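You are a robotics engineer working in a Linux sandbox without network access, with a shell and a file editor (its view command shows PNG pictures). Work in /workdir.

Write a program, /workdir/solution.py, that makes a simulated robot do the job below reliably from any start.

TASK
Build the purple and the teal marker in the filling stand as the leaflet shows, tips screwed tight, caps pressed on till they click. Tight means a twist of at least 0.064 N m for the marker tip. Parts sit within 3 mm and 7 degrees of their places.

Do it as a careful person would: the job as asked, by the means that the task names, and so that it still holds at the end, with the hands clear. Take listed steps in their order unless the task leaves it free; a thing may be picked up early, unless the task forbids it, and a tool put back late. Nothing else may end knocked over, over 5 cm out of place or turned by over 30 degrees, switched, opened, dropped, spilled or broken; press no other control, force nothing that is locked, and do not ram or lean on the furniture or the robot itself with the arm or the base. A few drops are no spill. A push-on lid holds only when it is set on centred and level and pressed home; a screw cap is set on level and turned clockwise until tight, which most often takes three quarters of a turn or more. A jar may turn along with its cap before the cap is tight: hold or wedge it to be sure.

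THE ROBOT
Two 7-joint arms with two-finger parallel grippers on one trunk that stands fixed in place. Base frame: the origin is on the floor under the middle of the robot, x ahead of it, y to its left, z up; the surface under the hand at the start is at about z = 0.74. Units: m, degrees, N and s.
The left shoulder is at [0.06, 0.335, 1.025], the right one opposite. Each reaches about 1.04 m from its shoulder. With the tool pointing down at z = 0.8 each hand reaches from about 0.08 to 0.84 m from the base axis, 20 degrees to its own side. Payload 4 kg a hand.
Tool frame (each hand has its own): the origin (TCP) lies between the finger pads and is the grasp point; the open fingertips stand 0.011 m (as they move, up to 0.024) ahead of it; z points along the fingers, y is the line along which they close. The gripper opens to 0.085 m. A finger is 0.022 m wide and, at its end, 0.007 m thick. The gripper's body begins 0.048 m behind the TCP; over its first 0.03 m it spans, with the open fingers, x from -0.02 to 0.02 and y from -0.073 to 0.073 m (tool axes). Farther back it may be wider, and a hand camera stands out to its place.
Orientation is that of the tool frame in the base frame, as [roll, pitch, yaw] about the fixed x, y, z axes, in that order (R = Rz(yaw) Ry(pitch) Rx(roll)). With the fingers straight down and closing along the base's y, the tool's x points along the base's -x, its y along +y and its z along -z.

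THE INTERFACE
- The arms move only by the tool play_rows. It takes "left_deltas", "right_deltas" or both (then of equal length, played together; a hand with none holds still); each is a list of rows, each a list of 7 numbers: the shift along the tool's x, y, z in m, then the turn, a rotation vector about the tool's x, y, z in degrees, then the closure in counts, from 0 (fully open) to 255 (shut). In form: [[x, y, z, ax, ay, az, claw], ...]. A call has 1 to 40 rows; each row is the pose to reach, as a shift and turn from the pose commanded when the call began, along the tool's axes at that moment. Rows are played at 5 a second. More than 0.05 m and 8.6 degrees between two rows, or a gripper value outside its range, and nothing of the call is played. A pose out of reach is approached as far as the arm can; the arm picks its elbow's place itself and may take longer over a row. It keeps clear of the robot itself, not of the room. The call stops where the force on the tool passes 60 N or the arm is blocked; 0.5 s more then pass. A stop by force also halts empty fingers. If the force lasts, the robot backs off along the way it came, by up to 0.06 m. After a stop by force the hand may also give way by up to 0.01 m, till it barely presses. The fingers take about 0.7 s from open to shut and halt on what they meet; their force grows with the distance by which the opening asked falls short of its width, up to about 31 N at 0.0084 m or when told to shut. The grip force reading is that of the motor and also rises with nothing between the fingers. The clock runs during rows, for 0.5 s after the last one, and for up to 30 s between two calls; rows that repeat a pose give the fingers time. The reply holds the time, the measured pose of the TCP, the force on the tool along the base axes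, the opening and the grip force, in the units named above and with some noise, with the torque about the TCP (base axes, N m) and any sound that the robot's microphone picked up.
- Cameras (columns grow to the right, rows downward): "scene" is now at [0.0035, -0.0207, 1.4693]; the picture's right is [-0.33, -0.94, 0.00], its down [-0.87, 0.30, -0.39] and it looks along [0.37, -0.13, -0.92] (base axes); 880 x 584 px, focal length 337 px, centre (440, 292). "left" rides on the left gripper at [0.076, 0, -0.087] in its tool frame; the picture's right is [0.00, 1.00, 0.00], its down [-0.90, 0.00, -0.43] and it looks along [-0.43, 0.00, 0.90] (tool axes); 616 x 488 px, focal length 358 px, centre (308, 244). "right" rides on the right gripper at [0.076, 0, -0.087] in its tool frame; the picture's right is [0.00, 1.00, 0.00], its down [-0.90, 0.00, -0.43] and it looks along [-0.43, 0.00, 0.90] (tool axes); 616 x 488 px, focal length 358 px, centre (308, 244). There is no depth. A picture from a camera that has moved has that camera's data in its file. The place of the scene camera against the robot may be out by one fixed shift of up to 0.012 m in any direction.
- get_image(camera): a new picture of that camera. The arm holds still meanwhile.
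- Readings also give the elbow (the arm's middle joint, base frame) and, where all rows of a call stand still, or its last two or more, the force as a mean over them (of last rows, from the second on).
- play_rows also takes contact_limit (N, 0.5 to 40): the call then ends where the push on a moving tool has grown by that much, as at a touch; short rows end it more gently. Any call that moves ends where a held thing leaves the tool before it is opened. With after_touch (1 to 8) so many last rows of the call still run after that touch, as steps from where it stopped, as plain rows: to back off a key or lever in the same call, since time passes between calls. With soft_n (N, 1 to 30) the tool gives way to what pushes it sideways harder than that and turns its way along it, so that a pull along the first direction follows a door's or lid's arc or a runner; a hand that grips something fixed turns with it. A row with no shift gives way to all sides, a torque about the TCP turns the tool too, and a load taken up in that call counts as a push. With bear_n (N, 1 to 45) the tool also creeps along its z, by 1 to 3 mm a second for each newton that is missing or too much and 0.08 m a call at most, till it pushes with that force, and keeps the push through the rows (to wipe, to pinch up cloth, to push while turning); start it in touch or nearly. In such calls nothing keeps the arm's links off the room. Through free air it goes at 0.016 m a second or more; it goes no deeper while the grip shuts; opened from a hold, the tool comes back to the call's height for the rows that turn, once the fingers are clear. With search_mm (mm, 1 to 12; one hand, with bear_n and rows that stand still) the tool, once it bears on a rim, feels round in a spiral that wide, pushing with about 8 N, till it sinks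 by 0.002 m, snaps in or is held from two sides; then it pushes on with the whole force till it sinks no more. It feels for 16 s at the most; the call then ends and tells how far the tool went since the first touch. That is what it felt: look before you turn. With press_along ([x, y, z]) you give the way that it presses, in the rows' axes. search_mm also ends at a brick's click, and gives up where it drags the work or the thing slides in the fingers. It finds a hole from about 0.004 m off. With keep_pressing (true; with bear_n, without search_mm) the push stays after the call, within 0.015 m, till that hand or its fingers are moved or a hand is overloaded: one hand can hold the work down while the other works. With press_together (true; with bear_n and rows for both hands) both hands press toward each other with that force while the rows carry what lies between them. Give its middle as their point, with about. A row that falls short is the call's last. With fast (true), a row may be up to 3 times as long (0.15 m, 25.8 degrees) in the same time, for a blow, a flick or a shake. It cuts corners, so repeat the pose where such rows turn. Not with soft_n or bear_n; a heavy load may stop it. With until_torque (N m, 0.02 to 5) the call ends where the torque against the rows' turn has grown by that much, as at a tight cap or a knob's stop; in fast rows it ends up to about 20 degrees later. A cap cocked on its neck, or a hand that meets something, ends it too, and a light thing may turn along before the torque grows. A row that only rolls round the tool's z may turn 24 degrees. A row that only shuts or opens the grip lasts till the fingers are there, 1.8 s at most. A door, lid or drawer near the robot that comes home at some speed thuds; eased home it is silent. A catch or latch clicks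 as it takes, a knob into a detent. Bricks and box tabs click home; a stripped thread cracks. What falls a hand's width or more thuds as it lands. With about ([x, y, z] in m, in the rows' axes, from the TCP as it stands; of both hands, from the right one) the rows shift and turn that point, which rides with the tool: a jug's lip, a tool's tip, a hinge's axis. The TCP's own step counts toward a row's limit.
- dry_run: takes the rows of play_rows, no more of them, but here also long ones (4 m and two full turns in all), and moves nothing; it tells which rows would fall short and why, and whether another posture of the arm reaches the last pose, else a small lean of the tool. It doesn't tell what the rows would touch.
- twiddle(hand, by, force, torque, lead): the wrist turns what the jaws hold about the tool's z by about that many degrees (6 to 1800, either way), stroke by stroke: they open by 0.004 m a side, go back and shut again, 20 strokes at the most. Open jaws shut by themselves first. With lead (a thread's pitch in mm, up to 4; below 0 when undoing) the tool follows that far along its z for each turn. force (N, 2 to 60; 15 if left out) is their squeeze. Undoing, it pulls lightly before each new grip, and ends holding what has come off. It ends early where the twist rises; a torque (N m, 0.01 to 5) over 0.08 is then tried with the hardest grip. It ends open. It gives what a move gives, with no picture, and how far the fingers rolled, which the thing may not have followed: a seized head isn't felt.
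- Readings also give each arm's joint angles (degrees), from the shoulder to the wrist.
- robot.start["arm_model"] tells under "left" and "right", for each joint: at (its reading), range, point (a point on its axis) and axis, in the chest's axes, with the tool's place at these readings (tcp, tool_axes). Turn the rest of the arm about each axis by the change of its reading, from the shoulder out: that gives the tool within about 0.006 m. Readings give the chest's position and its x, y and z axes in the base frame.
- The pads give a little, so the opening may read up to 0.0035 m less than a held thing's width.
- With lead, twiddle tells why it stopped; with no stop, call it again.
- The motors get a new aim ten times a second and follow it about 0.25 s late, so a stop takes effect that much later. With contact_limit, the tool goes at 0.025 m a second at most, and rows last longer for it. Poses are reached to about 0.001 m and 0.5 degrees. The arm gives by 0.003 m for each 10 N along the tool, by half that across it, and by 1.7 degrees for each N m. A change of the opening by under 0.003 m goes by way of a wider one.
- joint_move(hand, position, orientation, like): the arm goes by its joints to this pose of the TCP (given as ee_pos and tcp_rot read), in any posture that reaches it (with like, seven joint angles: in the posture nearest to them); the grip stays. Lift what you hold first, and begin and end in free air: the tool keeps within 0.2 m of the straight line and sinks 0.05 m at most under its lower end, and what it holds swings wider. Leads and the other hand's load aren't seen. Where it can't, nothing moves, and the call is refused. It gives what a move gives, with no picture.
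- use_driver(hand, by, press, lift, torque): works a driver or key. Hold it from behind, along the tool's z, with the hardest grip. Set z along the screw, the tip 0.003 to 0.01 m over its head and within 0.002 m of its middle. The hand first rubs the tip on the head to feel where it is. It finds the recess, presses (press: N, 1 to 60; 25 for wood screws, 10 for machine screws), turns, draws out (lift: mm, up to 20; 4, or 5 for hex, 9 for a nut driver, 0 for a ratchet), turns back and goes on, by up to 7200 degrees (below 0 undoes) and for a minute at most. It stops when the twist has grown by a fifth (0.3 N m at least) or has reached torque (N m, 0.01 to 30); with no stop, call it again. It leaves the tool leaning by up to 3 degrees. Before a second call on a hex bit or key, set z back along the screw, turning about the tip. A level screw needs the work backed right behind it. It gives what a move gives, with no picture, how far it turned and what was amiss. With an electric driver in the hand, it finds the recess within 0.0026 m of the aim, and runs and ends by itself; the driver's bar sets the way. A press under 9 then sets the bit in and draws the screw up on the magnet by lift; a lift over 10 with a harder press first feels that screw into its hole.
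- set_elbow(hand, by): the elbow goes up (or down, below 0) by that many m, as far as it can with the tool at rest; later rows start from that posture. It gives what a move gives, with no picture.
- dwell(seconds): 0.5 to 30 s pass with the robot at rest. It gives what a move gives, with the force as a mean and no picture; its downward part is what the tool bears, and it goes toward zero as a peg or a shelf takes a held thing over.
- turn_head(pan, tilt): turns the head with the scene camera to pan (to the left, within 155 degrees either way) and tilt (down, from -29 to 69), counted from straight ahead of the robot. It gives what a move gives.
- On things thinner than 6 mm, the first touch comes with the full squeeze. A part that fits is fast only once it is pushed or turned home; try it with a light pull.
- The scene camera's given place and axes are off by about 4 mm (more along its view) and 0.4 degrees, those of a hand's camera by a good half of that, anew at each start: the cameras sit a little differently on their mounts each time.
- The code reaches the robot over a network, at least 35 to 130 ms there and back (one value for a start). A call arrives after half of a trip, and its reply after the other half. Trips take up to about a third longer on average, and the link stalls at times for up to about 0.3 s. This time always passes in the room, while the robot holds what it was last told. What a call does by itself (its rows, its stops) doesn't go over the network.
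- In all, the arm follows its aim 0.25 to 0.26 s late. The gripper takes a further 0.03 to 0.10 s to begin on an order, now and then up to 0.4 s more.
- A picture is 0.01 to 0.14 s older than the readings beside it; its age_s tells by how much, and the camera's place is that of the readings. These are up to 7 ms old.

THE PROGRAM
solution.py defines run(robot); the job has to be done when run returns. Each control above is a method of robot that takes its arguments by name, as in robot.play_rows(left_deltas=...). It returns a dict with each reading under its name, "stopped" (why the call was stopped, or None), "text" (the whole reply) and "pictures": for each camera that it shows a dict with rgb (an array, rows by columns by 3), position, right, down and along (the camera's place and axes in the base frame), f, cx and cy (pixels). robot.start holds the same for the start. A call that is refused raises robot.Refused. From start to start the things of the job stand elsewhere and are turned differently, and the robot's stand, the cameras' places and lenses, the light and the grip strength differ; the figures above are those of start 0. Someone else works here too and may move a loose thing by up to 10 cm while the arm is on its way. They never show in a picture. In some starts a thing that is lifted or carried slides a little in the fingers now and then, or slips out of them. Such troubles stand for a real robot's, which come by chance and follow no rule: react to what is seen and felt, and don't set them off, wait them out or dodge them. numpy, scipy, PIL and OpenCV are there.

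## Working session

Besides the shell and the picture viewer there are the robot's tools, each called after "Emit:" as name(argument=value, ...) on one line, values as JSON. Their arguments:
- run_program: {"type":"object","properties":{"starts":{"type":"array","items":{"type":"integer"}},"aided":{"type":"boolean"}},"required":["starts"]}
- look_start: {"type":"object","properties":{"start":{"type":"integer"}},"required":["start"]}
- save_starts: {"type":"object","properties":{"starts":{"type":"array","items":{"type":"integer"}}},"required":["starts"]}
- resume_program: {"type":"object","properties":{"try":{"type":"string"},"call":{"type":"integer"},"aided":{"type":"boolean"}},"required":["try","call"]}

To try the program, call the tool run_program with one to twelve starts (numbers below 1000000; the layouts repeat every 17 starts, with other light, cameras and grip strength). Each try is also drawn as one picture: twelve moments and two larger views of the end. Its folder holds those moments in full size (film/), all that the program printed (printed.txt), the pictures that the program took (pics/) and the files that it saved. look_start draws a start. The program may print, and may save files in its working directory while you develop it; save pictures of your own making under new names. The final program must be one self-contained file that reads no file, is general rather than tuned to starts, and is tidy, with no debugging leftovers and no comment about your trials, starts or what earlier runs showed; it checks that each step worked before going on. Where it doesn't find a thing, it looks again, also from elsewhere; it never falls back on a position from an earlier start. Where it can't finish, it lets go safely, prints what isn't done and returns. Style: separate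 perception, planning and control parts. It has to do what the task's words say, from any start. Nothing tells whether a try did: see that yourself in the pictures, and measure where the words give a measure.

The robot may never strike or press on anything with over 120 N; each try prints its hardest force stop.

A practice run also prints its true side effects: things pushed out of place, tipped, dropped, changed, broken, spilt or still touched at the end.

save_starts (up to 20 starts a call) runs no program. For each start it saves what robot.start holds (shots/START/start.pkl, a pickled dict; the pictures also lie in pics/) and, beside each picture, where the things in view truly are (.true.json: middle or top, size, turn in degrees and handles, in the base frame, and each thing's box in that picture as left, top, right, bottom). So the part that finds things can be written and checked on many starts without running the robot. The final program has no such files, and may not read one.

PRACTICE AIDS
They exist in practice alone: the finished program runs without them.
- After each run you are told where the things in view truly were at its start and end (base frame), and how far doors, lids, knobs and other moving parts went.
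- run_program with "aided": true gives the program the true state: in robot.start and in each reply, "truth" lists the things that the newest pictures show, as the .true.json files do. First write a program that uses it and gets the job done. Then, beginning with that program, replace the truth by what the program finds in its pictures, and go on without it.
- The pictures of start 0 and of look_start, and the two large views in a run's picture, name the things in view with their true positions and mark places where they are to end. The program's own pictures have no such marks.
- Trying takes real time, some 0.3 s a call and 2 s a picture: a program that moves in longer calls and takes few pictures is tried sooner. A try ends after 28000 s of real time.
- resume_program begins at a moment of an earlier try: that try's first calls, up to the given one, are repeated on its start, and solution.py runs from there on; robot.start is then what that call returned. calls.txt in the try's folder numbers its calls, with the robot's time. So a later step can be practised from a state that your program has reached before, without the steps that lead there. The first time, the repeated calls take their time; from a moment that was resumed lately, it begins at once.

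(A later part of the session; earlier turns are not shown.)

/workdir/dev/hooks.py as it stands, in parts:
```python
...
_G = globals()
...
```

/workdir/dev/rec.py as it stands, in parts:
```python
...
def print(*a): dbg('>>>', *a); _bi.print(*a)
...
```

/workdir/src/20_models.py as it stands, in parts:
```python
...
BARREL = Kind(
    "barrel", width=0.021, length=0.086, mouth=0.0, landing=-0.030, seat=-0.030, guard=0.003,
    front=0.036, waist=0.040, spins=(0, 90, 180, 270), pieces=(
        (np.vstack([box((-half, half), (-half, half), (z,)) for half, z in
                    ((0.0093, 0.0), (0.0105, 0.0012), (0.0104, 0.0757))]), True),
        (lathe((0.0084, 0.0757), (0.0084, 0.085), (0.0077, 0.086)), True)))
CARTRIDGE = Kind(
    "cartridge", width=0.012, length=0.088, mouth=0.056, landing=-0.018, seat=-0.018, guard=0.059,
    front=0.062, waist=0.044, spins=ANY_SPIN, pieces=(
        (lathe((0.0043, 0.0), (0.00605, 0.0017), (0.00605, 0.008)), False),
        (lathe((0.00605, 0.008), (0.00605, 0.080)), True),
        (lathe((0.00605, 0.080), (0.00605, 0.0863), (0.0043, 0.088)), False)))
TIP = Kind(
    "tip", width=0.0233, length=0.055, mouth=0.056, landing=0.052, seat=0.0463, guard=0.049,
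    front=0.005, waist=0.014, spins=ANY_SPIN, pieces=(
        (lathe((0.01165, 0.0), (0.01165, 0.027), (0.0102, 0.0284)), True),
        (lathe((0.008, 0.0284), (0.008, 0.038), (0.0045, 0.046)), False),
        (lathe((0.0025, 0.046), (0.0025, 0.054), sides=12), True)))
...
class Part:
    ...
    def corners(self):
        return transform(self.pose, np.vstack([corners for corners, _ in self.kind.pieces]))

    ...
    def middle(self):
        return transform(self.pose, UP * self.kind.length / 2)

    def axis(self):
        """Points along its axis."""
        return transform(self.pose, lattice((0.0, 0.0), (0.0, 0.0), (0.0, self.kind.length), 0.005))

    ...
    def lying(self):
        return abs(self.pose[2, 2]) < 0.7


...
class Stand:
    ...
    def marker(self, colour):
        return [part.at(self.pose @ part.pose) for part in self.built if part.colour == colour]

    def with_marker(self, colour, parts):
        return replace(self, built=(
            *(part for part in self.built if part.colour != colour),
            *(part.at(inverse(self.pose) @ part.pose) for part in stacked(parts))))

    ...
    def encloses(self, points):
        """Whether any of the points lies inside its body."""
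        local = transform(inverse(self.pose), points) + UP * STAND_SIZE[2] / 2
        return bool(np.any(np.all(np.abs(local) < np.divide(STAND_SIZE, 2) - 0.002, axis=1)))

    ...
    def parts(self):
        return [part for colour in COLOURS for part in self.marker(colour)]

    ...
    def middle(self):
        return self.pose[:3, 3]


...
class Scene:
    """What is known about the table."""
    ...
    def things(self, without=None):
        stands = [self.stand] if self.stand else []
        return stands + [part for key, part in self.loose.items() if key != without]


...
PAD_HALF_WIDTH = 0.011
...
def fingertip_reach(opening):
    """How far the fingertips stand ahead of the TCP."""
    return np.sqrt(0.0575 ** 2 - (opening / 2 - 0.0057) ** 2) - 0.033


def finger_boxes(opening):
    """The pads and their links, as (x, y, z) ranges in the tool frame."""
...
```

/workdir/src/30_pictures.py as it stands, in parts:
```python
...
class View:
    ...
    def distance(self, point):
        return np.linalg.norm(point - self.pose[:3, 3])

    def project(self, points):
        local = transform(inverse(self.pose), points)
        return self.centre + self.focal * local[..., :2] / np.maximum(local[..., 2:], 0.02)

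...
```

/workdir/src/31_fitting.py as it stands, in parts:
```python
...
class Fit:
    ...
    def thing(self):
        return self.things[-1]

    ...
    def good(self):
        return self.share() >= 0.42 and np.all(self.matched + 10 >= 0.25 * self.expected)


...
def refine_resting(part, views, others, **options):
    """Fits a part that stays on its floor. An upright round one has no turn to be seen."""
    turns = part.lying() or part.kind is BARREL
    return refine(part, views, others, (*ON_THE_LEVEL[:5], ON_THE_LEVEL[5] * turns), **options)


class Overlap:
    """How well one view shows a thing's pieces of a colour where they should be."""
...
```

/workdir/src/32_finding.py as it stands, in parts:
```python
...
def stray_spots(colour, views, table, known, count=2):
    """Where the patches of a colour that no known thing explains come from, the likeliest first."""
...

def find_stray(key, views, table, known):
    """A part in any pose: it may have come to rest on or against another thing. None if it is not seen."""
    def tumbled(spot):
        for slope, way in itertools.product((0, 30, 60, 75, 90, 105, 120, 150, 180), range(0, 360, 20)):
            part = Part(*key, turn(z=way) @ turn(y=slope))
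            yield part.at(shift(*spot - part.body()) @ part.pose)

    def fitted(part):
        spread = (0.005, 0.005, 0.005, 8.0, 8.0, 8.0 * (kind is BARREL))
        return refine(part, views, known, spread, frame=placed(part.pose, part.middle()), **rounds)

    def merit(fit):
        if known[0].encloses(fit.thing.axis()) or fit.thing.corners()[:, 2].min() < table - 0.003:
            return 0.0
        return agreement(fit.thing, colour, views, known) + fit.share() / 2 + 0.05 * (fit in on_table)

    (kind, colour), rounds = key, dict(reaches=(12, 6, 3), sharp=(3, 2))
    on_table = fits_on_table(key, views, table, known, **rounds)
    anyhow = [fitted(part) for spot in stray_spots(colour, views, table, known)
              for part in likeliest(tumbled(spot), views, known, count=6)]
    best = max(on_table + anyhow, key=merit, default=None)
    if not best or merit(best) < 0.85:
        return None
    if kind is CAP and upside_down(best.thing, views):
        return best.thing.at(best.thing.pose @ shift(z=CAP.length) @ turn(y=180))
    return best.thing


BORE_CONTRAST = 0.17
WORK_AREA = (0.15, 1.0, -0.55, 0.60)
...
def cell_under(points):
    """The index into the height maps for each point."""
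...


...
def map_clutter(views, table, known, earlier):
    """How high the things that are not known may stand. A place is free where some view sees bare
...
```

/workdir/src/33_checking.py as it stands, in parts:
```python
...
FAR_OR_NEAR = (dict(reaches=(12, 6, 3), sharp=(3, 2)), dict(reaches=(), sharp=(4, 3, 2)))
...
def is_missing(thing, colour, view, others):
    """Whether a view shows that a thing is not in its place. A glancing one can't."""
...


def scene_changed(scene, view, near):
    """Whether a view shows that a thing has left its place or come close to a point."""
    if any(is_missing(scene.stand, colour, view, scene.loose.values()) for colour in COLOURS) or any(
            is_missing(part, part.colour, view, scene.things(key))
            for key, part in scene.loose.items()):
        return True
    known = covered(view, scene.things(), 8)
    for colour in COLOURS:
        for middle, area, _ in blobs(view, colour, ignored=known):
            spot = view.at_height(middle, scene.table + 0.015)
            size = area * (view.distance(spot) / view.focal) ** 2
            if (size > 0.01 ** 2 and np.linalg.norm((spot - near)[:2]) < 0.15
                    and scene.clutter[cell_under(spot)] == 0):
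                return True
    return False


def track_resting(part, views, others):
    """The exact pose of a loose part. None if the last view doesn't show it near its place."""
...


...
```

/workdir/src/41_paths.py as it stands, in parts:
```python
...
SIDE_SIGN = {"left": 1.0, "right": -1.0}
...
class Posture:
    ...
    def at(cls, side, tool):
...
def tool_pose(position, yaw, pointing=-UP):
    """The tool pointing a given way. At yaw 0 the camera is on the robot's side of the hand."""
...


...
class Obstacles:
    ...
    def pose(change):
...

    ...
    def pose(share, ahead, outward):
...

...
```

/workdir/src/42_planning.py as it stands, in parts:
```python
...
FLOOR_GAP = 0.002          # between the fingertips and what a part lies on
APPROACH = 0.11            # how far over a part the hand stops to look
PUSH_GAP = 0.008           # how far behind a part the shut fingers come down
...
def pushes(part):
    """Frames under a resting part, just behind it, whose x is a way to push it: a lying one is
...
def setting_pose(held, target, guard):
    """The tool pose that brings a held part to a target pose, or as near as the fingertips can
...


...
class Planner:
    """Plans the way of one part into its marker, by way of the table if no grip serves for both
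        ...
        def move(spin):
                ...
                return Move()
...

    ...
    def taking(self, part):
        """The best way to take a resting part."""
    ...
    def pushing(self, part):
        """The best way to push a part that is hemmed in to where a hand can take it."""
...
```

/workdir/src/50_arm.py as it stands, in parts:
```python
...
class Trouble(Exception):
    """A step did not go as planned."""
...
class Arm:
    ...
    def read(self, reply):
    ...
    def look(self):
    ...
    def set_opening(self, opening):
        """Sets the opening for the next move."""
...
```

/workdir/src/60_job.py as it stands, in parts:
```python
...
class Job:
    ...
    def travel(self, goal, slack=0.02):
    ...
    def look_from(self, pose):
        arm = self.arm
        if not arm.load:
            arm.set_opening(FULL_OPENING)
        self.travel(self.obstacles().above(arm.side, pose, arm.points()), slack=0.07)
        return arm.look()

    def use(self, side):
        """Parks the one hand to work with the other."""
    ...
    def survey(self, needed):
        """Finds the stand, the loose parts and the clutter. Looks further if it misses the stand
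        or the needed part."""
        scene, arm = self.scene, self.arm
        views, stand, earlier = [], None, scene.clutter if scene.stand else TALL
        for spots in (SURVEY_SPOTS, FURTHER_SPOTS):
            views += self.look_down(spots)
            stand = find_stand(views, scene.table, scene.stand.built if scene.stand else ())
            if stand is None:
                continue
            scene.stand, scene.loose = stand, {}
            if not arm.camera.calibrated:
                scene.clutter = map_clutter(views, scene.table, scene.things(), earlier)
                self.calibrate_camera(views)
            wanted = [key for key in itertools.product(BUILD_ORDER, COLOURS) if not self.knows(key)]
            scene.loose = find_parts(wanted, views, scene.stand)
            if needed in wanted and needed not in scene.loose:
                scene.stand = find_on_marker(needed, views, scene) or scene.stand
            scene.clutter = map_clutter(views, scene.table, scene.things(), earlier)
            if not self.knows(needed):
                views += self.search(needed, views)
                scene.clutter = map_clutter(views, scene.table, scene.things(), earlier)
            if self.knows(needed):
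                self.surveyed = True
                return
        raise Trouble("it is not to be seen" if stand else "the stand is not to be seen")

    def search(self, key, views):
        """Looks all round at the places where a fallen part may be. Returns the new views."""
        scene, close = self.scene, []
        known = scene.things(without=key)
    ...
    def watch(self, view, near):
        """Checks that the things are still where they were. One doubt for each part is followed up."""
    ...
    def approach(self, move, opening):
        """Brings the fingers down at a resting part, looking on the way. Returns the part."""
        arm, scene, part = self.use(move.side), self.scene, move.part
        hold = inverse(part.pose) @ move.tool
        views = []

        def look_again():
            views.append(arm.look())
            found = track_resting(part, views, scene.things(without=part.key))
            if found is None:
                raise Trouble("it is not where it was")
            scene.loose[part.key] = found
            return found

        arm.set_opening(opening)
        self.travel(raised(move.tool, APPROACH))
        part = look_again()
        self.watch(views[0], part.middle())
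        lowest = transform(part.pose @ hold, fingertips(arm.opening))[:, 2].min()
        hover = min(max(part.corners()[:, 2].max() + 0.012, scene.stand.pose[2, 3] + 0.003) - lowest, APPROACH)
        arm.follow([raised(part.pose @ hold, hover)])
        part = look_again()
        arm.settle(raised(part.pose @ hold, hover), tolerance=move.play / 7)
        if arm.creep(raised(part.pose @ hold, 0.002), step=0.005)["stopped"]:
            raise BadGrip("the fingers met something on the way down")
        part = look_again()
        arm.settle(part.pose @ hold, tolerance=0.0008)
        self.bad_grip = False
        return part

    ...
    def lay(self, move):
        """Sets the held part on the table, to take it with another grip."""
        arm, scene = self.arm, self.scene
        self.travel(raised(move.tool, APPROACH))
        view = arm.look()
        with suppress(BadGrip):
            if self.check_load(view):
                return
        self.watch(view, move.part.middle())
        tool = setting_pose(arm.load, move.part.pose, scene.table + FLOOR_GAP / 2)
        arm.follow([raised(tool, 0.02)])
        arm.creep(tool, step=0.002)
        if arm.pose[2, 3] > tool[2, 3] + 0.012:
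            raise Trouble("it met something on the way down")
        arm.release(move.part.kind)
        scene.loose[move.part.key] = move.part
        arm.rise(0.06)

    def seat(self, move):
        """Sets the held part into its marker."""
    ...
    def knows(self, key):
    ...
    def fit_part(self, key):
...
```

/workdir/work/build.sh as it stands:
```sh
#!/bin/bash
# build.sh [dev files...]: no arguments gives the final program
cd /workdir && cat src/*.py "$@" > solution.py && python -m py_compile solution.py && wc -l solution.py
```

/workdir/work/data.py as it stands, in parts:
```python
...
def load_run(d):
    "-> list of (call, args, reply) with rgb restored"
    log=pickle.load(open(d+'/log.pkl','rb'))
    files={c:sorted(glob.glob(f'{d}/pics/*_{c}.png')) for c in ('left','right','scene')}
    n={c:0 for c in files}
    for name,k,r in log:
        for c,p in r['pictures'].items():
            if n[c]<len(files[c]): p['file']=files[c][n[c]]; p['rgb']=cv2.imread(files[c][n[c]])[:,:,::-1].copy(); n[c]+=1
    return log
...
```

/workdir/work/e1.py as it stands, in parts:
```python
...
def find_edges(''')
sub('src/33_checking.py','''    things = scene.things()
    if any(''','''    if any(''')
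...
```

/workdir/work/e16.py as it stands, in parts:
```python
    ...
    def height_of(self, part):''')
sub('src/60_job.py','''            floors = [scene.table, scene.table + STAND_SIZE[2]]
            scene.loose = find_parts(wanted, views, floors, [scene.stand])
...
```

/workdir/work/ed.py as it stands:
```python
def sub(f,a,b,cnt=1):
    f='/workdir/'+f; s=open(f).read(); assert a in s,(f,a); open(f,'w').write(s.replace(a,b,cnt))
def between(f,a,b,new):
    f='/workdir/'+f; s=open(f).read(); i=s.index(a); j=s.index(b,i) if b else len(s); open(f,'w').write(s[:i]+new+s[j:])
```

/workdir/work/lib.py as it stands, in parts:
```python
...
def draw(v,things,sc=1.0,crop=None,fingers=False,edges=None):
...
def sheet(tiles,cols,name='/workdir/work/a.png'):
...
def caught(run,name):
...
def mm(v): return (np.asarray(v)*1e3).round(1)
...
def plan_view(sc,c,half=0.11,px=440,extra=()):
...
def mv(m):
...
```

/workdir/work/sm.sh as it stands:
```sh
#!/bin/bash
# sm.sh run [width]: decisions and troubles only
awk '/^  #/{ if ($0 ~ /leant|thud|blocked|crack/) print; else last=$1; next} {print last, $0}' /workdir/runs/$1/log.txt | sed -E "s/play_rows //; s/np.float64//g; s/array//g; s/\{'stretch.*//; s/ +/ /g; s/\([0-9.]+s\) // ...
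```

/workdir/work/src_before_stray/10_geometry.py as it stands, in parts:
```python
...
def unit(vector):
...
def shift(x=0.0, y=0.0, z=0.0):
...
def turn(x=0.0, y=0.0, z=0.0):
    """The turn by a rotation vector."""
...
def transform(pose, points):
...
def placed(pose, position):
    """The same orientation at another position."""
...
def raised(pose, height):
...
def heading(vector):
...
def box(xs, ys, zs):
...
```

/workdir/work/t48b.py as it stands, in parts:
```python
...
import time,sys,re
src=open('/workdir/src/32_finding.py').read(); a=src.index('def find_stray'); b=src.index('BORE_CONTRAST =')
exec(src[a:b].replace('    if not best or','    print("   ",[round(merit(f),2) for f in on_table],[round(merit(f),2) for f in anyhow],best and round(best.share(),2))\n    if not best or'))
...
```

```bash
cd /workdir/work; python - <<'EOF'
from ed import *
sub('src/32_finding.py','merit(best) < 0.85','merit(best) < 1.0')
sub('src/60_job.py','''            if self.knows(needed):
                self.surveyed = True
                return
        raise Trouble("it is not to be seen" if stand else "the stand is not to be seen")
''','''            if self.knows(needed):
                break
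        if stand is None:
            raise Trouble("the stand is not to be seen")
        if not (self.knows(needed) or needed in scene.loose):
            raise Trouble("it is not to be seen")
        self.surveyed = True
''')
EOF
cd ..; for x in "020_start0 314" "020_start5 143" "020_start14 160" "020_start1 182" "020_start1 290"; do set -- $x; grep -B2 -A1 -E "^  #$2 " runs/$1/log.txt | cut -c1-60 | tr '\n' '|'; echo; done; head -3 runs/020_start0/calls.txt; sed -n 313,316p runs/020_start0/calls.txt | cut -c1-100
cat > dev/resume.py <<'EOF'

# ---- development only: go on from the middle of an earlier try, with one part ----
_B = [(BARREL, 'purple'), (BARREL, 'teal')]; _C = [(CARTRIDGE, 'purple'), (CARTRIDGE, 'teal')]
_T = [(TIP, 'purple'), (TIP, 'teal')]
_run1 = _run
def _run(robot):
    robot.start = dict(robot.start); robot.start['pictures'] = {s: robot.get_image(camera=s)['pictures'][s] for s in SIDE_SIGN}
    done, todo = CASES[min(CASES, key=lambda t: abs(t - robot.start['time']))]
    job = Job(robot); stand = Stand(np.eye(4))
    for key in done: stand = stand.with_marker(key[1], [*stand.marker(key[1]), stand.seat(*key)])
    find = _G['find_stand']; _G['find_stand'] = lambda v, t, built: find(v, t, built or stand.built)
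    job.use('right')
    for key in todo: job.fit_part(key); print(key[1], key[0].name, key in job.finished)
EOF
```

```text
>>> teal tip: it slipped out of the fingers|  #313 play_rows t=500.8 l 2  [0.4869, 0.1052, 0.8992] [179.|  #314 play_rows t=503.0 l 8  [0.4882, 0.1047, 0.9692] [179.|== survey teal tip|
>>> purple cartridge: it slipped out of the fingers|  #142 play_rows t=235.5 r 2  [0.6004, -0.0155, 0.9438] [-17|  #143 play_rows t=237.7 r 8  [0.5995, -0.0155, 1.0138] [-17|== survey purple cartridge|
>>> purple cartridge: it slipped out of the fingers|  #159 play_rows t=258.0 r 2  [0.5234, 0.0746, 0.94] [179.6,|  #160 play_rows t=260.2 r 8  [0.5225, 0.0744, 1.0089] [179.|== survey purple cartridge|
>>> teal cartridge: it slipped out of the fingers|  #181 play_rows t=294.5 r 2  [0.493, 0.1519, 0.9567] [-179.|  #182 play_rows t=296.6 r 8  [0.4938, 0.1516, 1.0261] [-179|== survey teal cartridge|
>>> purple tip: it slipped out of the fingers|  #289 play_rows t=463.4 r 2  [0.4394, 0.0795, 0.8971] [179.|  #290 play_rows t=465.8 r 9  [0.4394, 0.0795, 0.9671] [179.|== survey purple tip|
1 1.2 s set_elbow
2 3.4 s play_rows
3 5.4 s play_rows
313 500.8 s play_rows
314 503.0 s play_rows
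315 506.0 s play_rows
316 506.0 s get_image
```

```bash
cd /workdir; cat >> dev/resume.py <<'EOF'
CASES = {503.0: (_B + _C, _T[1:]), 237.7: (_B, _C[:1]), 260.2: (_B, _C[:1]), 296.6: (_B + _C[:1], _C[1:]), 465.8: (_B + _C[:1], _T[:1])}
EOF
work/build.sh dev/rec.py dev/hooks.py dev/resume.py
```

```text
2312 solution.py
```

Emit:
resume_program(try="020_start5", call=143, aided=true)

```text
start 5: the program ran to its end; ended at 514 s after 164 calls; force stops 0; side effects: none; picture: runs/021_start5/film.png
truly, at the start (base frame, m): filling stand middle [0.53, 0.051, 0.759], turned 102.0 degrees; marker barrel middle [0.532, -0.06, 0.751], turned -94.0 degrees; ink cartridge middle [0.637, -0.026, 0.79], turned -89.0 degrees; marker barrel middle [0.637, -0.147, 0.751], turned -83.0 degrees; ink cartridge middle [0.636, 0.03, 0.79], turned -89.0 degrees; marker tip middle [0.678, 0.135, 0.767], turned -54.0 degrees; marker cap middle [0.709, -0.007, 0.756], turned 38.0 degrees; marker tip middle [0.502, -0.123, 0.767], turned -35.0 degrees; marker cap middle [0.496, -0.176, 0.756], turned 10.0 degrees; communion board middle [0.55, 0.295, 0.752], turned -90.0 degrees; cartridge block middle [0.636, 0.002, 0.754], turned -89.0 degrees; communion cup middle [0.68, 0.185, 0.759], turned -90.0 degrees; communion cup middle [0.675, 0.25, 0.759], turned -90.0 degrees; communion cup middle [0.68, 0.315, 0.759], turned -90.0 degrees; communion cup middle [0.675, 0.38, 0.759], turned -90.0 degrees; flask cap middle [0.515, 0.485, 0.748], turned 90.0 degrees
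truly, at the end (base frame, m): filling stand middle [0.53, 0.051, 0.759], turned 102.0 degrees; marker barrel middle [0.538, 0.012, 0.791], turned 12.0 degrees; ink cartridge middle [0.605, 0.018, 0.746], turned -179.0 degrees; marker barrel middle [0.522, 0.09, 0.791], turned 12.0 degrees; ink cartridge middle [0.636, 0.03, 0.79], turned -89.0 degrees; marker tip middle [0.678, 0.135, 0.767], turned -54.0 degrees; marker cap middle [0.709, -0.007, 0.756], turned 38.0 degrees; marker tip middle [0.502, -0.123, 0.767], turned -35.0 degrees; marker cap middle [0.496, -0.176, 0.756], turned 10.0 degrees; cartridge block middle [0.636, 0.002, 0.754], turned -89.0 degrees; communion cup middle [0.68, 0.185, 0.759], turned -90.0 degrees; communion cup middle [0.675, 0.25, 0.759], turned -90.0 degrees; communion board middle [0.55, 0.295, 0.752], turned -90.0 degrees; communion cup middle [0.68, 0.315, 0.759], turned -90.0 degrees; marker leaflet middle [0.863, -0.054, 0.873], turned -88.0 degrees; communion cup middle [0.675, 0.38, 0.759], turned -90.0 degrees
purple cartridge: it is not where it was
purple cartridge: it is not where it was
purple cartridge: it is not where it was
purple cartridge False
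```

```bash
cd /workdir; work/sm.sh 021_start5 170 | head -24; ls runs/021_start5/pics | head -5; ls runs/021_start5/pics | wc -l
```

```text
#3 == survey purple cartridge
#21 * find_stand [529.8 50.7 778. ] 101.7
#35 * calibrate True [529.8 50.7 777.4] [77.3 -0.8 -89.3] 0.35
#35 * find_parts teal cap [497 -176 756] | purple cap [709 -7 756] | purple cartridge [605 26 745] lying -89? | purple tip [679 136 767] | teal cartridge [636 31 789] | t
#35 == search purple cartridge
#51 * find_stray purple cartridge [605. 26.2 745.4] heading -89 TRUE-EST [0. -0.2 0.6] tilt 90/90
#51 == push cost 18.7 right purple cartridge tool [596.2 85.1 765.6] yaw -179 tilt 0 lean 74 spin None lying True PUSH [1.2 -88. 0. ] 
#56 * track_resting [605. 25.9 745.4] moved [0. -0.3 0. ] 0.2 TRUE-EST [0. 0.1 0.6] tilt 90/90
#58 * track_resting [605.1 26.2 745.4] moved [0.1 0.3 0. ] 0.1 TRUE-EST [-0.1 -0.2 0.6] tilt 90/90
#60 * track_resting None
#60 >>> purple cartridge: it is not where it was
#62 == survey purple cartridge
#79 * find_stand [529.9 50.5 777.4] 101.8
#79 * find_parts teal cap [496 -176 756] | purple cap [709 -7 756] | purple cartridge [605 18 745] lying -89? | teal cartridge [636 31 789] | purple tip [679 136 767] | t
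#79 == search purple cartridge
#94 * find_stray purple cartridge [605.2 18.3 745.4] heading -89 TRUE-EST [-0.2 -0.3 0.6] tilt 90/90
#94 == push cost 45.2 left purple cartridge tool [604.8 89.3 766.3] yaw 161 tilt 24 lean 138 spin None lying True PUSH [-8.9 -26.5 0. ] 
#114 * calibrate True [529.8 50.6 777.4] [77. -0.6 -88.2] 0.31
#118 * track_resting [605.1 18.1 745.4] moved [-0.1 -0.2 0. ] 0.3 TRUE-EST [-0.1 -0.1 0.6] tilt 90/90
#120 * track_resting None
#120 >>> purple cartridge: it is not where it was
#123 == survey purple cartridge
#142 * find_stand [529.4 50.6 777.4] 101.8
#142 * find_parts teal cap [496 -176 756] | purple cap [708 -7 756] | purple cartridge [604 18 745] lying 91? | teal cartridge [636 30 789] | teal tip [502 -123 767] | pu
175_left.json
175_left.png
176_right.json
176_right.png
182_right.json
94
```

```bash
cd /workdir/work; grep -E "^  #(57|59|60|61) " ../runs/021_start5/log.txt | cut -c1-220; ls ../runs/021_start5/pics/*.png | head -8 | xargs -n1 basename | tr '\n' ' '; cat > t49.py <<'EOF'
from lib import *
import sys
run=sys.argv[1]; T=[]
for i,a,r in caught(run,'track_resting'):
    if str(i) in sys.argv[2:]:
        p,V,O=a; v=V[-1]; fit=max((refine_resting(p,V,O,**k) for k in FAR_OR_NEAR),key=Fit.share); o=Overlap(v,fit.thing,p.colour,O)
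        print(i,fit.matched,fit.expected,fit.good(),mm(fit.thing.middle()-p.middle()),o.seen,o.score,o.filled)
        T.append(draw(v,[p],0.7,fingers=True))
sheet(T,3)
EOF
python - <<'EOF'
s=open('data.py').read()
s=s.replace("    n={c:0 for c in files}\n","    n={c:len(files[c])-sum(c in r['pictures'] for _,_,r in log) for c in files}; n={c:max(v,0) for c,v in n.items()}\n")
open('data.py','w').write(s)
EOF
python t49.py 021_start5 58 60 120 && echo ok
```

```text
  #57 play_rows t=335.9 r 3  [0.5957, 0.085, 0.8044] [-179.7, 0.0, 0.9] F [0.1, -0.9, 0.1] w 0.0 J [41, 64, 12, 45, -11, 72, -32] E [0.35, -0.09, 1.21]  
  #59 play_rows t=338.5 r 9 {'contact_limit': 4.0} [0.5957, 0.084, 0.7673] [179.8, 0.0, 0.9] F [0.2, 0.8, -1.5] w 0.0 J [42, 66, 12, 46, -11, 69, -32] E [0.35, -0.08, 1.19]  
  #60 picture right
  #61 play_rows t=340.7 r 2  [0.5959, 0.0841, 0.7677] [179.8, 0.0, 0.9] F [-0.5, -0.2, 0.5] w 0.012 J [42, 66, 12, 46, -11, 69, -32] E [0.35, -0.08, 1.19]  
175_left.png 176_right.png 182_right.png 185_right.png 189_right.png 192_right.png 194_right.png 197_right.png 58 [71 90] [118 138] True [0.1 0.3 0. ] True 0.3142857142857143 0.3170259142649552
60 [71 85 41] [118 138 142] True [-0.  0.  0.] True 0.22446153846153846 0.22446153846153846
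120 [34 62] [ 91 118] True [-1.3 -0.1  0. ] True 0.19898121617319325 0.19898121617319325
ok
```

View /workdir/work/a.png

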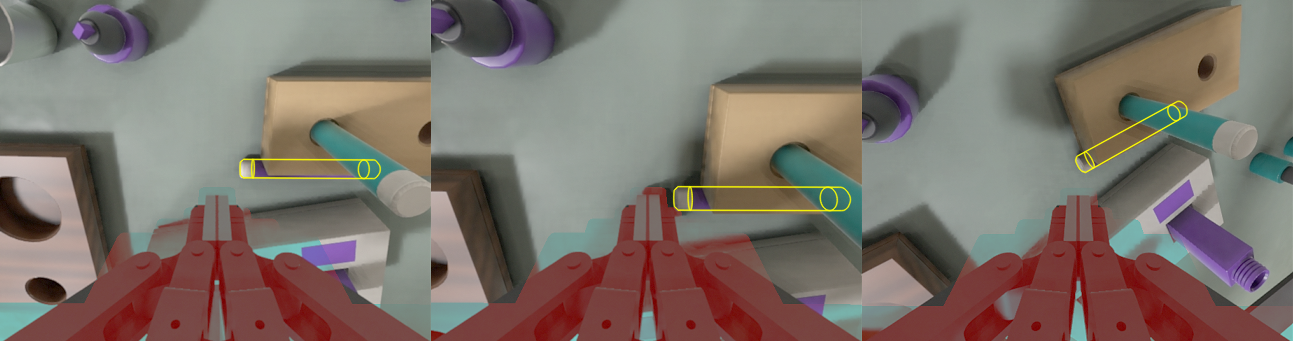

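```bash
cd /workdir/work; python - <<'EOF'
from ed import *
sub('src/33_checking.py','''def scene_changed(''','''def is_hidden(part, view, scene):
    """Whether the stand or an unknown thing hides much of a part from a view."""
    def hidden(point):
        ray = point + np.arange(0.008, 0.08, 0.003)[:, None] * unit(view.pose[:3, 3] - point)
        return scene.stand.encloses(ray) or np.any(ray[:, 2] < scene.table + scene.clutter[cell_under(ray)])

    return np.mean([hidden(point) for point in part.axis()]) > 0.4


def scene_changed(''')
sub('src/33_checking.py','''            is_missing(part, part.colour, view, scene.things(key))
''','''            is_missing(part, part.colour, view, scene.things(key)) and not is_hidden(part, view, scene)
''')
sub('src/60_job.py','''            views.append(arm.look())
            found = track_resting(part, views, scene.things(without=part.key))
            if found is None:
                raise Trouble("it is not where it was")
            scene.loose[part.key] = found
            return found
''','''            view = arm.look()
            if not is_hidden(part, view, scene):
                views.append(view)
                scene.loose[part.key] = track_resting(part, views, scene.things(without=part.key)) or missed()
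''') if 0 else None
between('src/60_job.py','''        def look_again():''','''        lowest = transform(part.pose @ hold''','''        def look_again(view):
            if is_hidden(part, view, scene):
                return part
            views.append(view)
            found = track_resting(part, views, scene.things(without=part.key))
            if found is None:
                raise Trouble("it is not where it was")
            scene.loose[part.key] = found
            return found

        arm.set_opening(opening)
        self.travel(raised(move.tool, APPROACH))
        overview = arm.look()
        part = look_again(overview)
        self.watch(overview, part.middle())
''')
sub('src/60_job.py','part = look_again()','part = look_again(arm.look())',2)
sub('src/60_job.py','''            if not arm.load:
                arm.set_opening(min(''','''            if not arm.load and arm.opening > 0.003:
                arm.set_opening(min(''')
EOF
cat >> lib.py <<'EOF'
def scene_at(run,n):
    "the scene as the last map_clutter up to call n left it (maps made anew with the current source)"
    j,b,c=[f for f in caught(run,'map_clutter') if f[0]<=n][-1]
    return Scene(b[1],map_clutter(*b[:3],np.float32(b[3])),b[2][0],{p.key:p for p in b[2][1:]}),b[0]
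def show_push(run,n,key,side='right'):
    sc,V=scene_at(run,n); p=sc.loose[key]; P=Planner(sc,key,side); print(run,n,'take',mv(P.taking(p))); m=P.pushing(p); print('  push',mv(m)); ex=[]
    if m.tool is not None:
        q=p.at(shift(*m.push-PUSH_GAP*unit(m.push))@p.pose); print('  then',mv(P.taking(q)))
        ex=[(transform(s@m.tool,box(*b)),(0,0,255)) for s in (np.eye(4),shift(*m.push)) for b in finger_boxes(0.0)[0::5]]+[(q.corners(),(0,255,0))]
    return plan_view(sc,p.middle(),extra=ex)
EOF
python -c "
from lib import *
sheet([show_push('021_start5',n,(CARTRIDGE,'purple')) for n in (51,94,160)],3)" && echo ok
```

```text
021_start5 51 take none
  push cost 18.7 right tool [596.2  85.1 765.6] yaw -179 tilt 0 play 16 push [  1.2 -88.    0. ]
  then cost 1.4 right tool [606.6 -94.9 767.8] yaw 91 tilt 35 play 16 push None
021_start5 94 take none
  push cost 45.2 left tool [604.8  89.3 766.3] yaw 161 tilt 24 play 16 push [ -8.9 -26.5   0. ]
  then none
021_start5 160 take none
  push cost 49.8 left tool [604.3  89.2 766.3] yaw 161 tilt 24 play 16 push [ -8.9 -26.6   0. ]
  then none
ok
```

View /workdir/work/a.png

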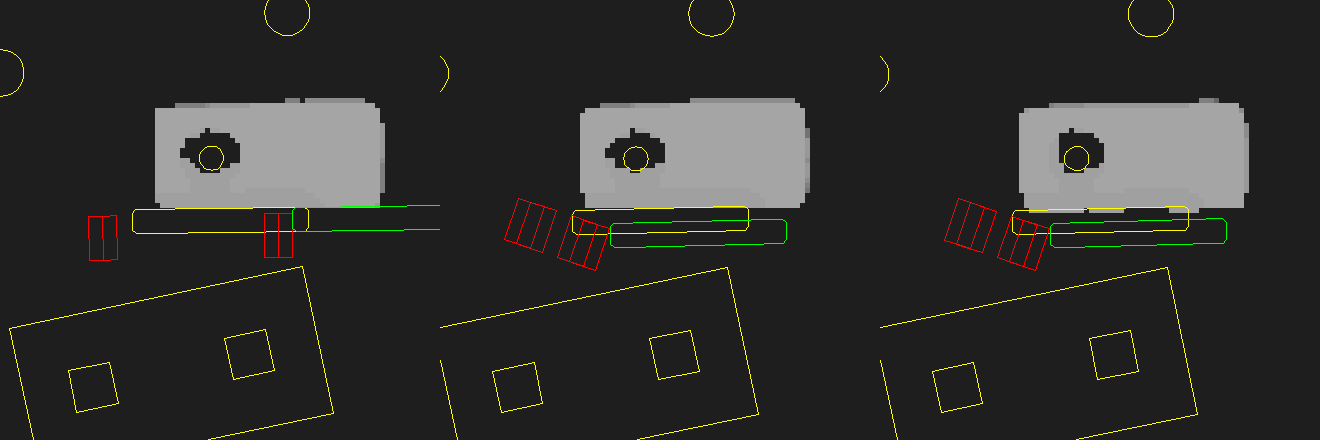

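```bash
cd /workdir/work; python - <<'EOF'
from ed import *
between('src/42_planning.py','def pushes(part):','def setting_pose(','''def pushes(part):
    """Frames just behind a resting part, at its floor, whose x is a way to push it. A lying one is
    pushed on an end or broadside."""
    ways = [(part.middle(), angle) for angle in ((90, -90) if part.lying() else range(0, 360, 30))]
    if part.lying():
        ways += [(part.axis()[end], 180 * end + slant) for end in (0, -1) for slant in (0, 7, -7, 20, -20)]
    for aim, angle in ways:
        frame = turn(z=heading(part.pose[:3, 2]) + angle)
        behind = ((part.corners() - aim) @ frame[:3, 0]).min() - PUSH_GAP
        yield placed(frame, [*aim[:2], part.corners()[:, 2].min()]) @ shift(x=behind)


def pushing_poses():
    """Poses of the shut hand in such a frame, each with a cost of its own."""
    pads = box((-PAD_HALF_WIDTH, PAD_HALF_WIDTH), (-0.007, 0.007), (fingertip_reach(0.0),))
    for yaw, lean, aside in itertools.product(
            range(0, 360, 90), ((0.0, 0.0), (0.45, 0.0), (0.0, 0.4), (0.0, -0.4)), (0.0, 0.6, -0.6, 1.0, -1.0)):
        tool = tool_pose(np.zeros(3), yaw, unit(np.array([*lean, -1.0])))
        x, y, z = transform(tool, pads).T
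        position = -x.max(), aside * np.ptp(y) / 2 - y.mean(), FLOOR_GAP - z.min()
        yield placed(tool, position), 2.0 * any(lean) + 3 * aside ** 2


''')
EOF
python -c "
from lib import *
sheet([show_push('021_start5',n,(CARTRIDGE,'purple')) for n in (51,94,160)],3)" && python t41.py; cd ..; work/build.sh dev/rec.py dev/hooks.py dev/resume.py
```

```text
021_start5 51 take none
  push cost 44.4 left tool [606.7  96.7 766.3] yaw 161 tilt 24 play 16 push [ -9.2 -26.4   0. ]
  then none
021_start5 94 take none
  push cost 26.9 right tool [592.8  77.  765.6] yaw -179 tilt 0 play 16 push [  1.7 -68.    0. ]
  then cost 7.4 right tool [607.8 -82.7 767.8] yaw 91 tilt 35 play 16 push None
021_start5 160 take none
  push cost 47.2 left tool [601.5  90.1 766.3] yaw 161 tilt 24 play 16 push [ -8.9 -26.6   0. ]
  then none
020_start0 True take none 0.0
  push cost 17.2 right tool [505.2 134.9 766. ] yaw -110 tilt 0 play 16 push [-63.7  23.8   0. ] 1.0
  then cost 8.3 right tool [422.8 177.8 766. ] yaw 140 tilt 0 play 16 push None
020_start5 True take none 0.0
  push cost 44.4 left tool [606.7  97.  766.5] yaw 161 tilt 24 play 16 push [ -9.2 -26.4   0. ] 0.9
  then none
020_start14 True take none 0.0
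  push cost 24.0 right tool [627.2  54.6 765.6] yaw -114 tilt 0 play 16 push [-43.9  19.4   0. ] 1.5
  then cost 14.7 right tool [519.2 109.7 765.9] yaw 156 tilt 0 play 16 push None
2325 solution.py
```

```bash
cd /workdir/work; python - <<'EOF'
from ed import *
sub('src/42_planning.py','''    for yaw, lean, aside in itertools.product(
            range(0, 360, 90), ((0.0, 0.0), (0.45, 0.0), (0.0, 0.4), (0.0, -0.4)), (0.0, 0.6, -0.6, 1.0, -1.0)):
''','''    leans = (0.0, 0.0), (0.45, 0.0), (0.0, 0.4), (0.0, -0.4)
    for yaw, lean, aside in itertools.product(range(0, 360, 90), leans, np.sin(np.linspace(-1.2, 1.2, 9))):
''')
sub('src/42_planning.py','(0, 7, -7, 20, -20)','(0, 5, -5, 18, -18)')
EOF
python -c "
from lib import *
sheet([show_push('021_start5',n,(CARTRIDGE,'purple')) for n in (51,94,160)],3)" && python t41.py; cd ..; work/build.sh dev/rec.py dev/hooks.py dev/resume.py
```

```text
021_start5 51 take none
  push cost 34.0 right tool [599.4  86.  765.6] yaw 176 tilt 0 play 16 push [ -5.  -67.8   0. ]
  then cost 17.6 right tool [601.1 -75.8 768.2] yaw 91 tilt 20 play 7 push None
021_start5 94 take none
  push cost 18.2 right tool [595.1  77.1 765.6] yaw -179 tilt 0 play 16 push [  2.2 -88.    0. ]
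  then cost 1.4 right tool [ 608.3 -102.7  767.8] yaw 91 tilt 35 play 16 push None
021_start5 160 take none
  push cost 30.9 right tool [593.1  76.9 765.6] yaw -179 tilt 0 play 16 push [  1.8 -68.    0. ]
  then cost 11.6 right tool [607.5 -83.9 768.2] yaw 91 tilt 20 play 16 push None
020_start0 True take none 0.0
  push cost 16.4 right tool [504.5 134.9 766. ] yaw -112 tilt 0 play 16 push [-62.8  26.    0. ] 1.5
  then cost 7.6 right tool [423.6 179.8 766. ] yaw 140 tilt 0 play 16 push None
020_start5 True take none 0.1
  push cost 44.1 left tool [606.1  96.8 766.5] yaw 163 tilt 24 play 16 push [-14.2 -45.8   0. ] 1.3
  then none
020_start14 True take none 0.0
  push cost 24.5 right tool [626.4  52.8 765.6] yaw -114 tilt 0 play 16 push [-43.9  19.4   0. ] 2.3
  then cost 14.7 right tool [519.2 109.7 765.9] yaw 156 tilt 0 play 16 push None
2325 solution.py
```

Emit:
resume_program(try="020_start5", call=143, aided=true)

```text
start 5: the program ran to its end; ended at 581 s after 202 calls; force stops 0; side effects: none; picture: runs/022_start5/film.png
truly, at the start (base frame, m): filling stand middle [0.53, 0.051, 0.759], turned 102.0 degrees; marker barrel middle [0.532, -0.06, 0.751], turned -94.0 degrees; ink cartridge middle [0.637, -0.026, 0.79], turned -89.0 degrees; marker barrel middle [0.637, -0.147, 0.751], turned -83.0 degrees; ink cartridge middle [0.636, 0.03, 0.79], turned -89.0 degrees; marker tip middle [0.678, 0.135, 0.767], turned -54.0 degrees; marker cap middle [0.709, -0.007, 0.756], turned 38.0 degrees; marker tip middle [0.502, -0.123, 0.767], turned -35.0 degrees; marker cap middle [0.496, -0.176, 0.756], turned 10.0 degrees; communion board middle [0.55, 0.295, 0.752], turned -90.0 degrees; cartridge block middle [0.636, 0.002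, 0.754], turned -89.0 degrees; communion cup middle [0.68, 0.185, 0.759], turned -90.0 degrees; communion cup middle [0.675, 0.25, 0.759], turned -90.0 degrees; communion cup middle [0.68, 0.315, 0.759], turned -90.0 degrees; communion cup middle [0.675, 0.38, 0.759], turned -90.0 degrees; flask cap middle [0.515, 0.485, 0.748], turned 90.0 degrees
truly, at the end (base frame, m): filling stand middle [0.53, 0.051, 0.759], turned 102.0 degrees; marker barrel middle [0.538, 0.011, 0.791], turned 12.0 degrees; ink cartridge middle [0.538, 0.011, 0.804], turned 61.0 degrees; marker barrel middle [0.522, 0.09, 0.791], turned 12.0 degrees; ink cartridge middle [0.636, 0.03, 0.79], turned -89.0 degrees; marker tip middle [0.678, 0.135, 0.767], turned -54.0 degrees; marker cap middle [0.709, -0.007, 0.756], turned 38.0 degrees; marker tip middle [0.502, -0.123, 0.767], turned -35.0 degrees; marker cap middle [0.496, -0.176, 0.756], turned 10.0 degrees; cartridge block middle [0.636, 0.002, 0.754], turned -89.0 degrees; communion cup middle [0.68, 0.185, 0.759], turned -90.0 degrees; communion cup middle [0.675, 0.25, 0.759], turned -90.0 degrees; communion board middle [0.55, 0.295, 0.752], turned -90.0 degrees; marker leaflet middle [0.863, -0.054, 0.873], turned -88.0 degrees; communion cup middle [0.68, 0.315, 0.759], turned -90.0 degrees; flask cap middle [0.515, 0.485, 0.748], turned 90.0 degrees
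purple cartridge True
```

Emit:
resume_program(try="020_start1", call=290, aided=true)

```text
start 1: the program ran to its end; ended at 1052 s after 326 calls; force stops 0; side effects: none; picture: runs/023_start1/film.png
truly, at the start (base frame, m): filling stand middle [0.456, 0.106, 0.759], turned 5.0 degrees; marker barrel middle [0.52, -0.045, 0.751], turned -107.0 degrees; ink cartridge middle [0.652, 0.016, 0.79], turned -94.0 degrees; marker barrel middle [0.558, -0.172, 0.751], turned -127.0 degrees; ink cartridge middle [0.656, 0.072, 0.79], turned -94.0 degrees; marker tip middle [0.509, 0.013, 0.767], turned 67.0 degrees; marker cap middle [0.692, -0.092, 0.756], turned 74.0 degrees; marker tip middle [0.379, -0.078, 0.767], turned 112.0 degrees; marker cap middle [0.738, -0.05, 0.756], turned 130.0 degrees; communion board middle [0.55, 0.295, 0.752], turned -90.0 degrees; communion cup middle [0.675, 0.25, 0.759], turned -90.0 degrees; communion cup middle [0.68, 0.315, 0.759], turned -90.0 degrees; communion cup middle [0.68, 0.185, 0.759], turned -90.0 degrees; communion cup middle [0.675, 0.38, 0.759], turned -90.0 degrees; flask cap middle [0.515, 0.485, 0.748], turned 90.0 degrees; juice flask middle [0.605, 0.485, 0.779], turned -90.0 degrees
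truly, at the end (base frame, m): filling stand middle [0.456, 0.106, 0.759], turned 5.0 degrees; marker barrel middle [0.416, 0.102, 0.791], turned 5.0 degrees; ink cartridge middle [0.415, 0.102, 0.804], turned 17.0 degrees; marker barrel middle [0.496, 0.11, 0.791], turned 5.0 degrees; ink cartridge middle [0.492, 0.192, 0.77], turned -175.0 degrees; marker tip middle [0.438, 0.079, 0.805], turned 96.0 degrees; marker cap middle [0.692, -0.092, 0.756], turned 74.0 degrees; marker tip middle [0.379, -0.078, 0.767], turned 112.0 degrees; marker cap middle [0.738, -0.05, 0.756], turned 130.0 degrees; cartridge block middle [0.654, 0.044, 0.754], turned -94.0 degrees; communion board middle [0.55, 0.295, 0.752], turned -90.0 degrees; communion cup middle [0.68, 0.185, 0.759], turned -90.0 degrees; communion cup middle [0.675, 0.25, 0.759], turned -90.0 degrees; flask cap middle [0.515, 0.485, 0.748], turned 90.0 degrees
purple tip: it is not to be seen
purple tip: it is not to be seen
purple tip: it is not to be seen
purple tip False
```

Emit:
resume_program(try="020_start1", call=182, aided=true)

```text
start 1: the program ran to its end; ended at 467 s after 103 calls; force stops 0; side effects: none; picture: runs/024_start1/film.png
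truly, at the start (base frame, m): filling stand middle [0.456, 0.106, 0.759], turned 5.0 degrees; marker barrel middle [0.52, -0.045, 0.751], turned -107.0 degrees; ink cartridge middle [0.652, 0.016, 0.79], turned -94.0 degrees; marker barrel middle [0.558, -0.172, 0.751], turned -127.0 degrees; ink cartridge middle [0.656, 0.072, 0.79], turned -94.0 degrees; marker tip middle [0.509, 0.013, 0.767], turned 67.0 degrees; marker cap middle [0.692, -0.092, 0.756], turned 74.0 degrees; marker tip middle [0.379, -0.078, 0.767], turned 112.0 degrees; marker cap middle [0.738, -0.05, 0.756], turned 130.0 degrees; communion board middle [0.55, 0.295, 0.752], turned -90.0 degrees; communion cup middle [0.675, 0.25, 0.759], turned -90.0 degrees; communion cup middle [0.68, 0.315, 0.759], turned -90.0 degrees; communion cup middle [0.68, 0.185, 0.759], turned -90.0 degrees; communion cup middle [0.675, 0.38, 0.759], turned -90.0 degrees; flask cap middle [0.515, 0.485, 0.748], turned 90.0 degrees; juice flask middle [0.605, 0.485, 0.779], turned -90.0 degrees
truly, at the end (base frame, m): filling stand middle [0.456, 0.106, 0.759], turned 5.0 degrees; marker barrel middle [0.416, 0.102, 0.791], turned 5.0 degrees; ink cartridge middle [0.415, 0.102, 0.804], turned 17.0 degrees; marker barrel middle [0.496, 0.11, 0.791], turned 5.0 degrees; ink cartridge middle [0.496, 0.11, 0.804], turned 49.0 degrees; marker tip middle [0.509, 0.013, 0.767], turned 67.0 degrees; marker tip middle [0.379, -0.078, 0.767], turned 112.0 degrees; cartridge block middle [0.654, 0.044, 0.754], turned -94.0 degrees; communion board middle [0.55, 0.295, 0.752], turned -90.0 degrees; communion cup middle [0.675, 0.25, 0.759], turned -90.0 degrees; communion cup middle [0.68, 0.315, 0.759], turned -90.0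 degrees; communion cup middle [0.675, 0.38, 0.759], turned -90.0 degrees; marker leaflet middle [0.869, -0.03, 0.873], turned -90.0 degrees; brass cross middle [0.69, 0.445, 0.792], turned -90.0 degrees; flask cap middle [0.515, 0.485, 0.748], turned 90.0 degrees; juice flask middle [0.605, 0.485, 0.779], turned -90.0 degrees
teal cartridge True
```

```bash
cd /workdir; for r in runs/02[234]*; do echo "--- $r"; work/sm.sh $(basename $r) 150 | grep -v -e fit_marker -e find_stand -e track_held -e calibrate | head -30; done
```

```text
--- runs/022_start5
#3 == survey purple cartridge
#36 * find_parts teal cap [496 -175 756] | purple cap [709 -7 756] | purple cartridge [605 27 746] lying -89? | teal cartridge [636 31 790] | purple t
#36 == search purple cartridge
#52 * find_stray purple cartridge [604.9 26.3 745.5] heading -89 TRUE-EST [0.1 -0.3 0.5] tilt 90/90
#52 == push cost 44.3 left purple cartridge tool [605.6 96.7 766.4] yaw 163 tilt 24 lean 142 spin None lying True PUSH [-14. -45.9 0. ] 
#88 == survey purple cartridge
#108 * find_parts teal cap [496 -176 756] | purple cap [708 -6 756] | purple cartridge [597 -9 746] lying 99? | teal cartridge [636 31 790] | teal tip
#108 == search purple cartridge
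#122 * find_stray purple cartridge [597.1 -9.3 745.5] heading 99 TRUE-EST [-0.1 0.3 0.5] tilt 90/90
#122 == push cost 24.9 left purple cartridge tool [588. 48.9 765.7] yaw -171 tilt 0 lean -68 spin None lying True PUSH [7.4 -47.4 0. ] 
#125 * track_resting [597.2 -9.3 745.5] moved [0.1 0. 0. ] 0.5 TRUE-EST [-0.2 0.3 0.5] tilt 90/90
#127 * track_resting [597.3 -9.1 745.5] moved [0.1 0.2 0. ] 0.1 TRUE-EST [-0.3 0.1 0.5] tilt 90/90
#133 == survey purple cartridge
#150 * find_parts teal cap [496 -176 756] | purple cartridge [604 -53 746] lying 99? | purple cap [708 -7 756] | teal tip [503 -123 767] | teal cartri
#150 == search purple cartridge
#164 * find_stray purple cartridge [604.4 -53.2 745.5] heading -81 TRUE-EST [-0.4 0.2 0.5] tilt 90/90
#164 == take cost 3.6 right purple cartridge tool [611. -93.7 767.9] yaw 99 tilt 35 lean 55 spin None lying True 
#171 * track_resting [604.1 -52.7 745.5] moved [-0.3 0.5 0. ] 0.4 TRUE-EST [-0.1 -0.3 0.5] tilt 90/90
#173 * track_resting [604.1 -52.6 745.5] moved [-0. 0. 0.] 0.1 TRUE-EST [-0.1 -0.4 0.5] tilt 90/90
#175 * track_resting [604.1 -52.4 745.5] moved [0. 0.2 0. ] 0.0 TRUE-EST [-0.1 -0.6 0.5] tilt 90/90
#178 == seat cost 0.6 right purple cartridge tool [548. -8.6 859.5] yaw -63 tilt 55 lean 55 spin 195 
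#193 -- insert goal [548. -8.4 859.5] off [0.5 -0.1 62.1]
#194 -- inserted off [-0.3 -0.4 0.1]
#196 == inspect purple cartridge
#202 * measure_top over seat 1.1 TRUE-EST [-0.2 -0.3 -0.6] tilt 180/0
#202 >>> purple cartridge True
--- runs/023_start1
#3 == survey purple tip
#37 * find_parts teal cap [738 -50 756] | purple cap [691 -92 756] | teal tip [378 -78 767] | teal cartridge [485 198 746] lying -86? MISSING purple t
#37 * measure_top None
#37 == search purple tip
#54 * find_stray None
#71 * find_stray None
#89 * find_parts purple cap [692 -92 756] | teal cap [738 -50 756] | teal tip [379 -78 767] MISSING teal cartridge MISSING purple tip
#89 * measure_top None
#89 == search purple tip
#104 * find_stray None
#122 * find_stray None
#122 >>> purple tip: it is not to be seen
#124 == survey purple tip
#141 * find_parts purple cap [691 -92 756] | teal cap [738 -50 756] | teal tip [378 -78 767] | teal cartridge [485 198 746] lying -86? MISSING purple 
#141 * measure_top None
#141 == search purple tip
#155 * find_stray None
#172 * find_stray None
#190 * find_parts purple cap [691 -92 756] | teal cap [738 -50 756] | teal tip [379 -78 767] MISSING teal cartridge MISSING purple tip
#190 * measure_top None
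#190 == search purple tip
#205 * find_stray None
#223 * find_stray None
#223 >>> purple tip: it is not to be seen
#226 == survey purple tip
#243 * find_parts teal cap [738 -50 756] | purple cap [692 -92 756] | teal cartridge [485 198 746] lying -86? MISSING purple tip MISSING teal tip
#243 * measure_top None
#243 == search purple tip
#257 * find_stray None
#273 * find_stray None
--- runs/024_start1
#3 == survey teal cartridge
#36 * find_parts teal cap [738 -50 756] | purple cap [691 -92 756] | teal tip [378 -78 768] | purple tip [509 13 768] | teal cartridge [485 198 746] l
#36 == search teal cartridge
#52 * find_stray teal cartridge [491.8 192.2 769.9] heading -86 TRUE-EST [0.2 -0.2 0.1] tilt 90/90
#52 == take cost 10.1 right teal cartridge tool [493.1 186.2 792.7] yaw -86 tilt 20 lean -70 spin None lying True 
#55 * track_resting [492.1 192.1 769.9] moved [0.2 -0.1 0. ] 0.1 TRUE-EST [-0.1 -0.1 0.1] tilt 90/90
#57 * track_resting [492.1 192.1 769.9] moved [0. -0. 0.] 0.0 TRUE-EST [-0.1 -0.1 0.1] tilt 90/90
#59 * track_resting [492.2 191.9 769.9] moved [0.1 -0.2 0. ] 0.0 TRUE-EST [-0.2 0.1 0.1] tilt 90/90
#62 == lay cost 7.9 right teal cartridge tool [505.5 -126. 769. ] yaw -90 tilt 20 lean -70 spin None lying True 
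#69 == take cost 1.3 right teal cartridge tool [505.5 -161.1 768.4] yaw 90 tilt 35 lean 55 spin None lying True 
#75 * track_resting [504. -120.3 746. ] moved [-1.5 -0.3 0. ] 0.3 TRUE-EST [0. 0.3 0. ] tilt 90/90
#77 * track_resting [504.1 -120.2 746. ] moved [0.1 0.1 0. ] 0.0 TRUE-EST [-0.1 0.2 0. ] tilt 90/90
#79 * track_resting [504. -120.2 746. ] moved [-0. -0. 0.] 0.0 TRUE-EST [-0. 0.2 0. ] tilt 90/90
#82 == seat cost 0.5 right teal cartridge tool [508.6 91.2 860.1] yaw -55 tilt 55 lean 55 spin 300 
#94 -- insert goal [509. 90.9 860.1] off [-0. 0.1 61.6]
#95 -- inserted off [-0. -0.3 0. ]
#97 == inspect teal cartridge
#103 * measure_top over seat 0.7 TRUE-EST [0.1 0.4 -0.6] tilt 180/0
#103 >>> teal cartridge True
```

```bash
cd /workdir/work; cat > t50.py <<'EOF'
from lib import *
import sys
src=open('/workdir/src/32_finding.py').read(); a=src.index('def find_stray'); b=src.index('BORE_CONTRAST =')
exec(src[a:b].replace('    if not best or','    global BEST; BEST=best; print("   ",[round(float(merit(f)),2) for f in on_table],[round(float(merit(f)),2) for f in anyhow],best and (best.matched,best.expected))\n    if not best or'))
run=sys.argv[1]; T=[]
for i,a,r in caught(run,'find_stray'):
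    if str(i) in sys.argv[2:]:
        key,V,table,known=a; key=tuple(key); S=list(stray_spots(key[1],V,table,known)); print(i,[mm(s) for s in S]); q=find_stray(key,V,table,known)
        p=BEST.thing; print('   ',mm(p.middle()),np.round(p.pose[:3,2],2),q is not None)
        for v in V: T.append(draw(v,[p],300,crop=(v.project(S[0] if S else p.middle()),0.08*v.focal/v.distance(p.middle()))))
sheet(T,4)
EOF
python t50.py 023_start1 54 && echo ok
```

```text
54 [array([443.1,  80.4, 785.7]), array([429.7,  45.1, 749.7])]
    [0.24, 0.25, 0.18, 0.27] [0.75, 0.79, 0.0, 0.82, 0.0, 0.77, 0.0, 0.0, 0.0, 0.29, 0.0, 0.0] (array([19, 24, 12, 42]), array([111,  99,  69,  87]))
    [451.   77.6 789.9] [ 0.93 -0.01  0.37] False
ok
```

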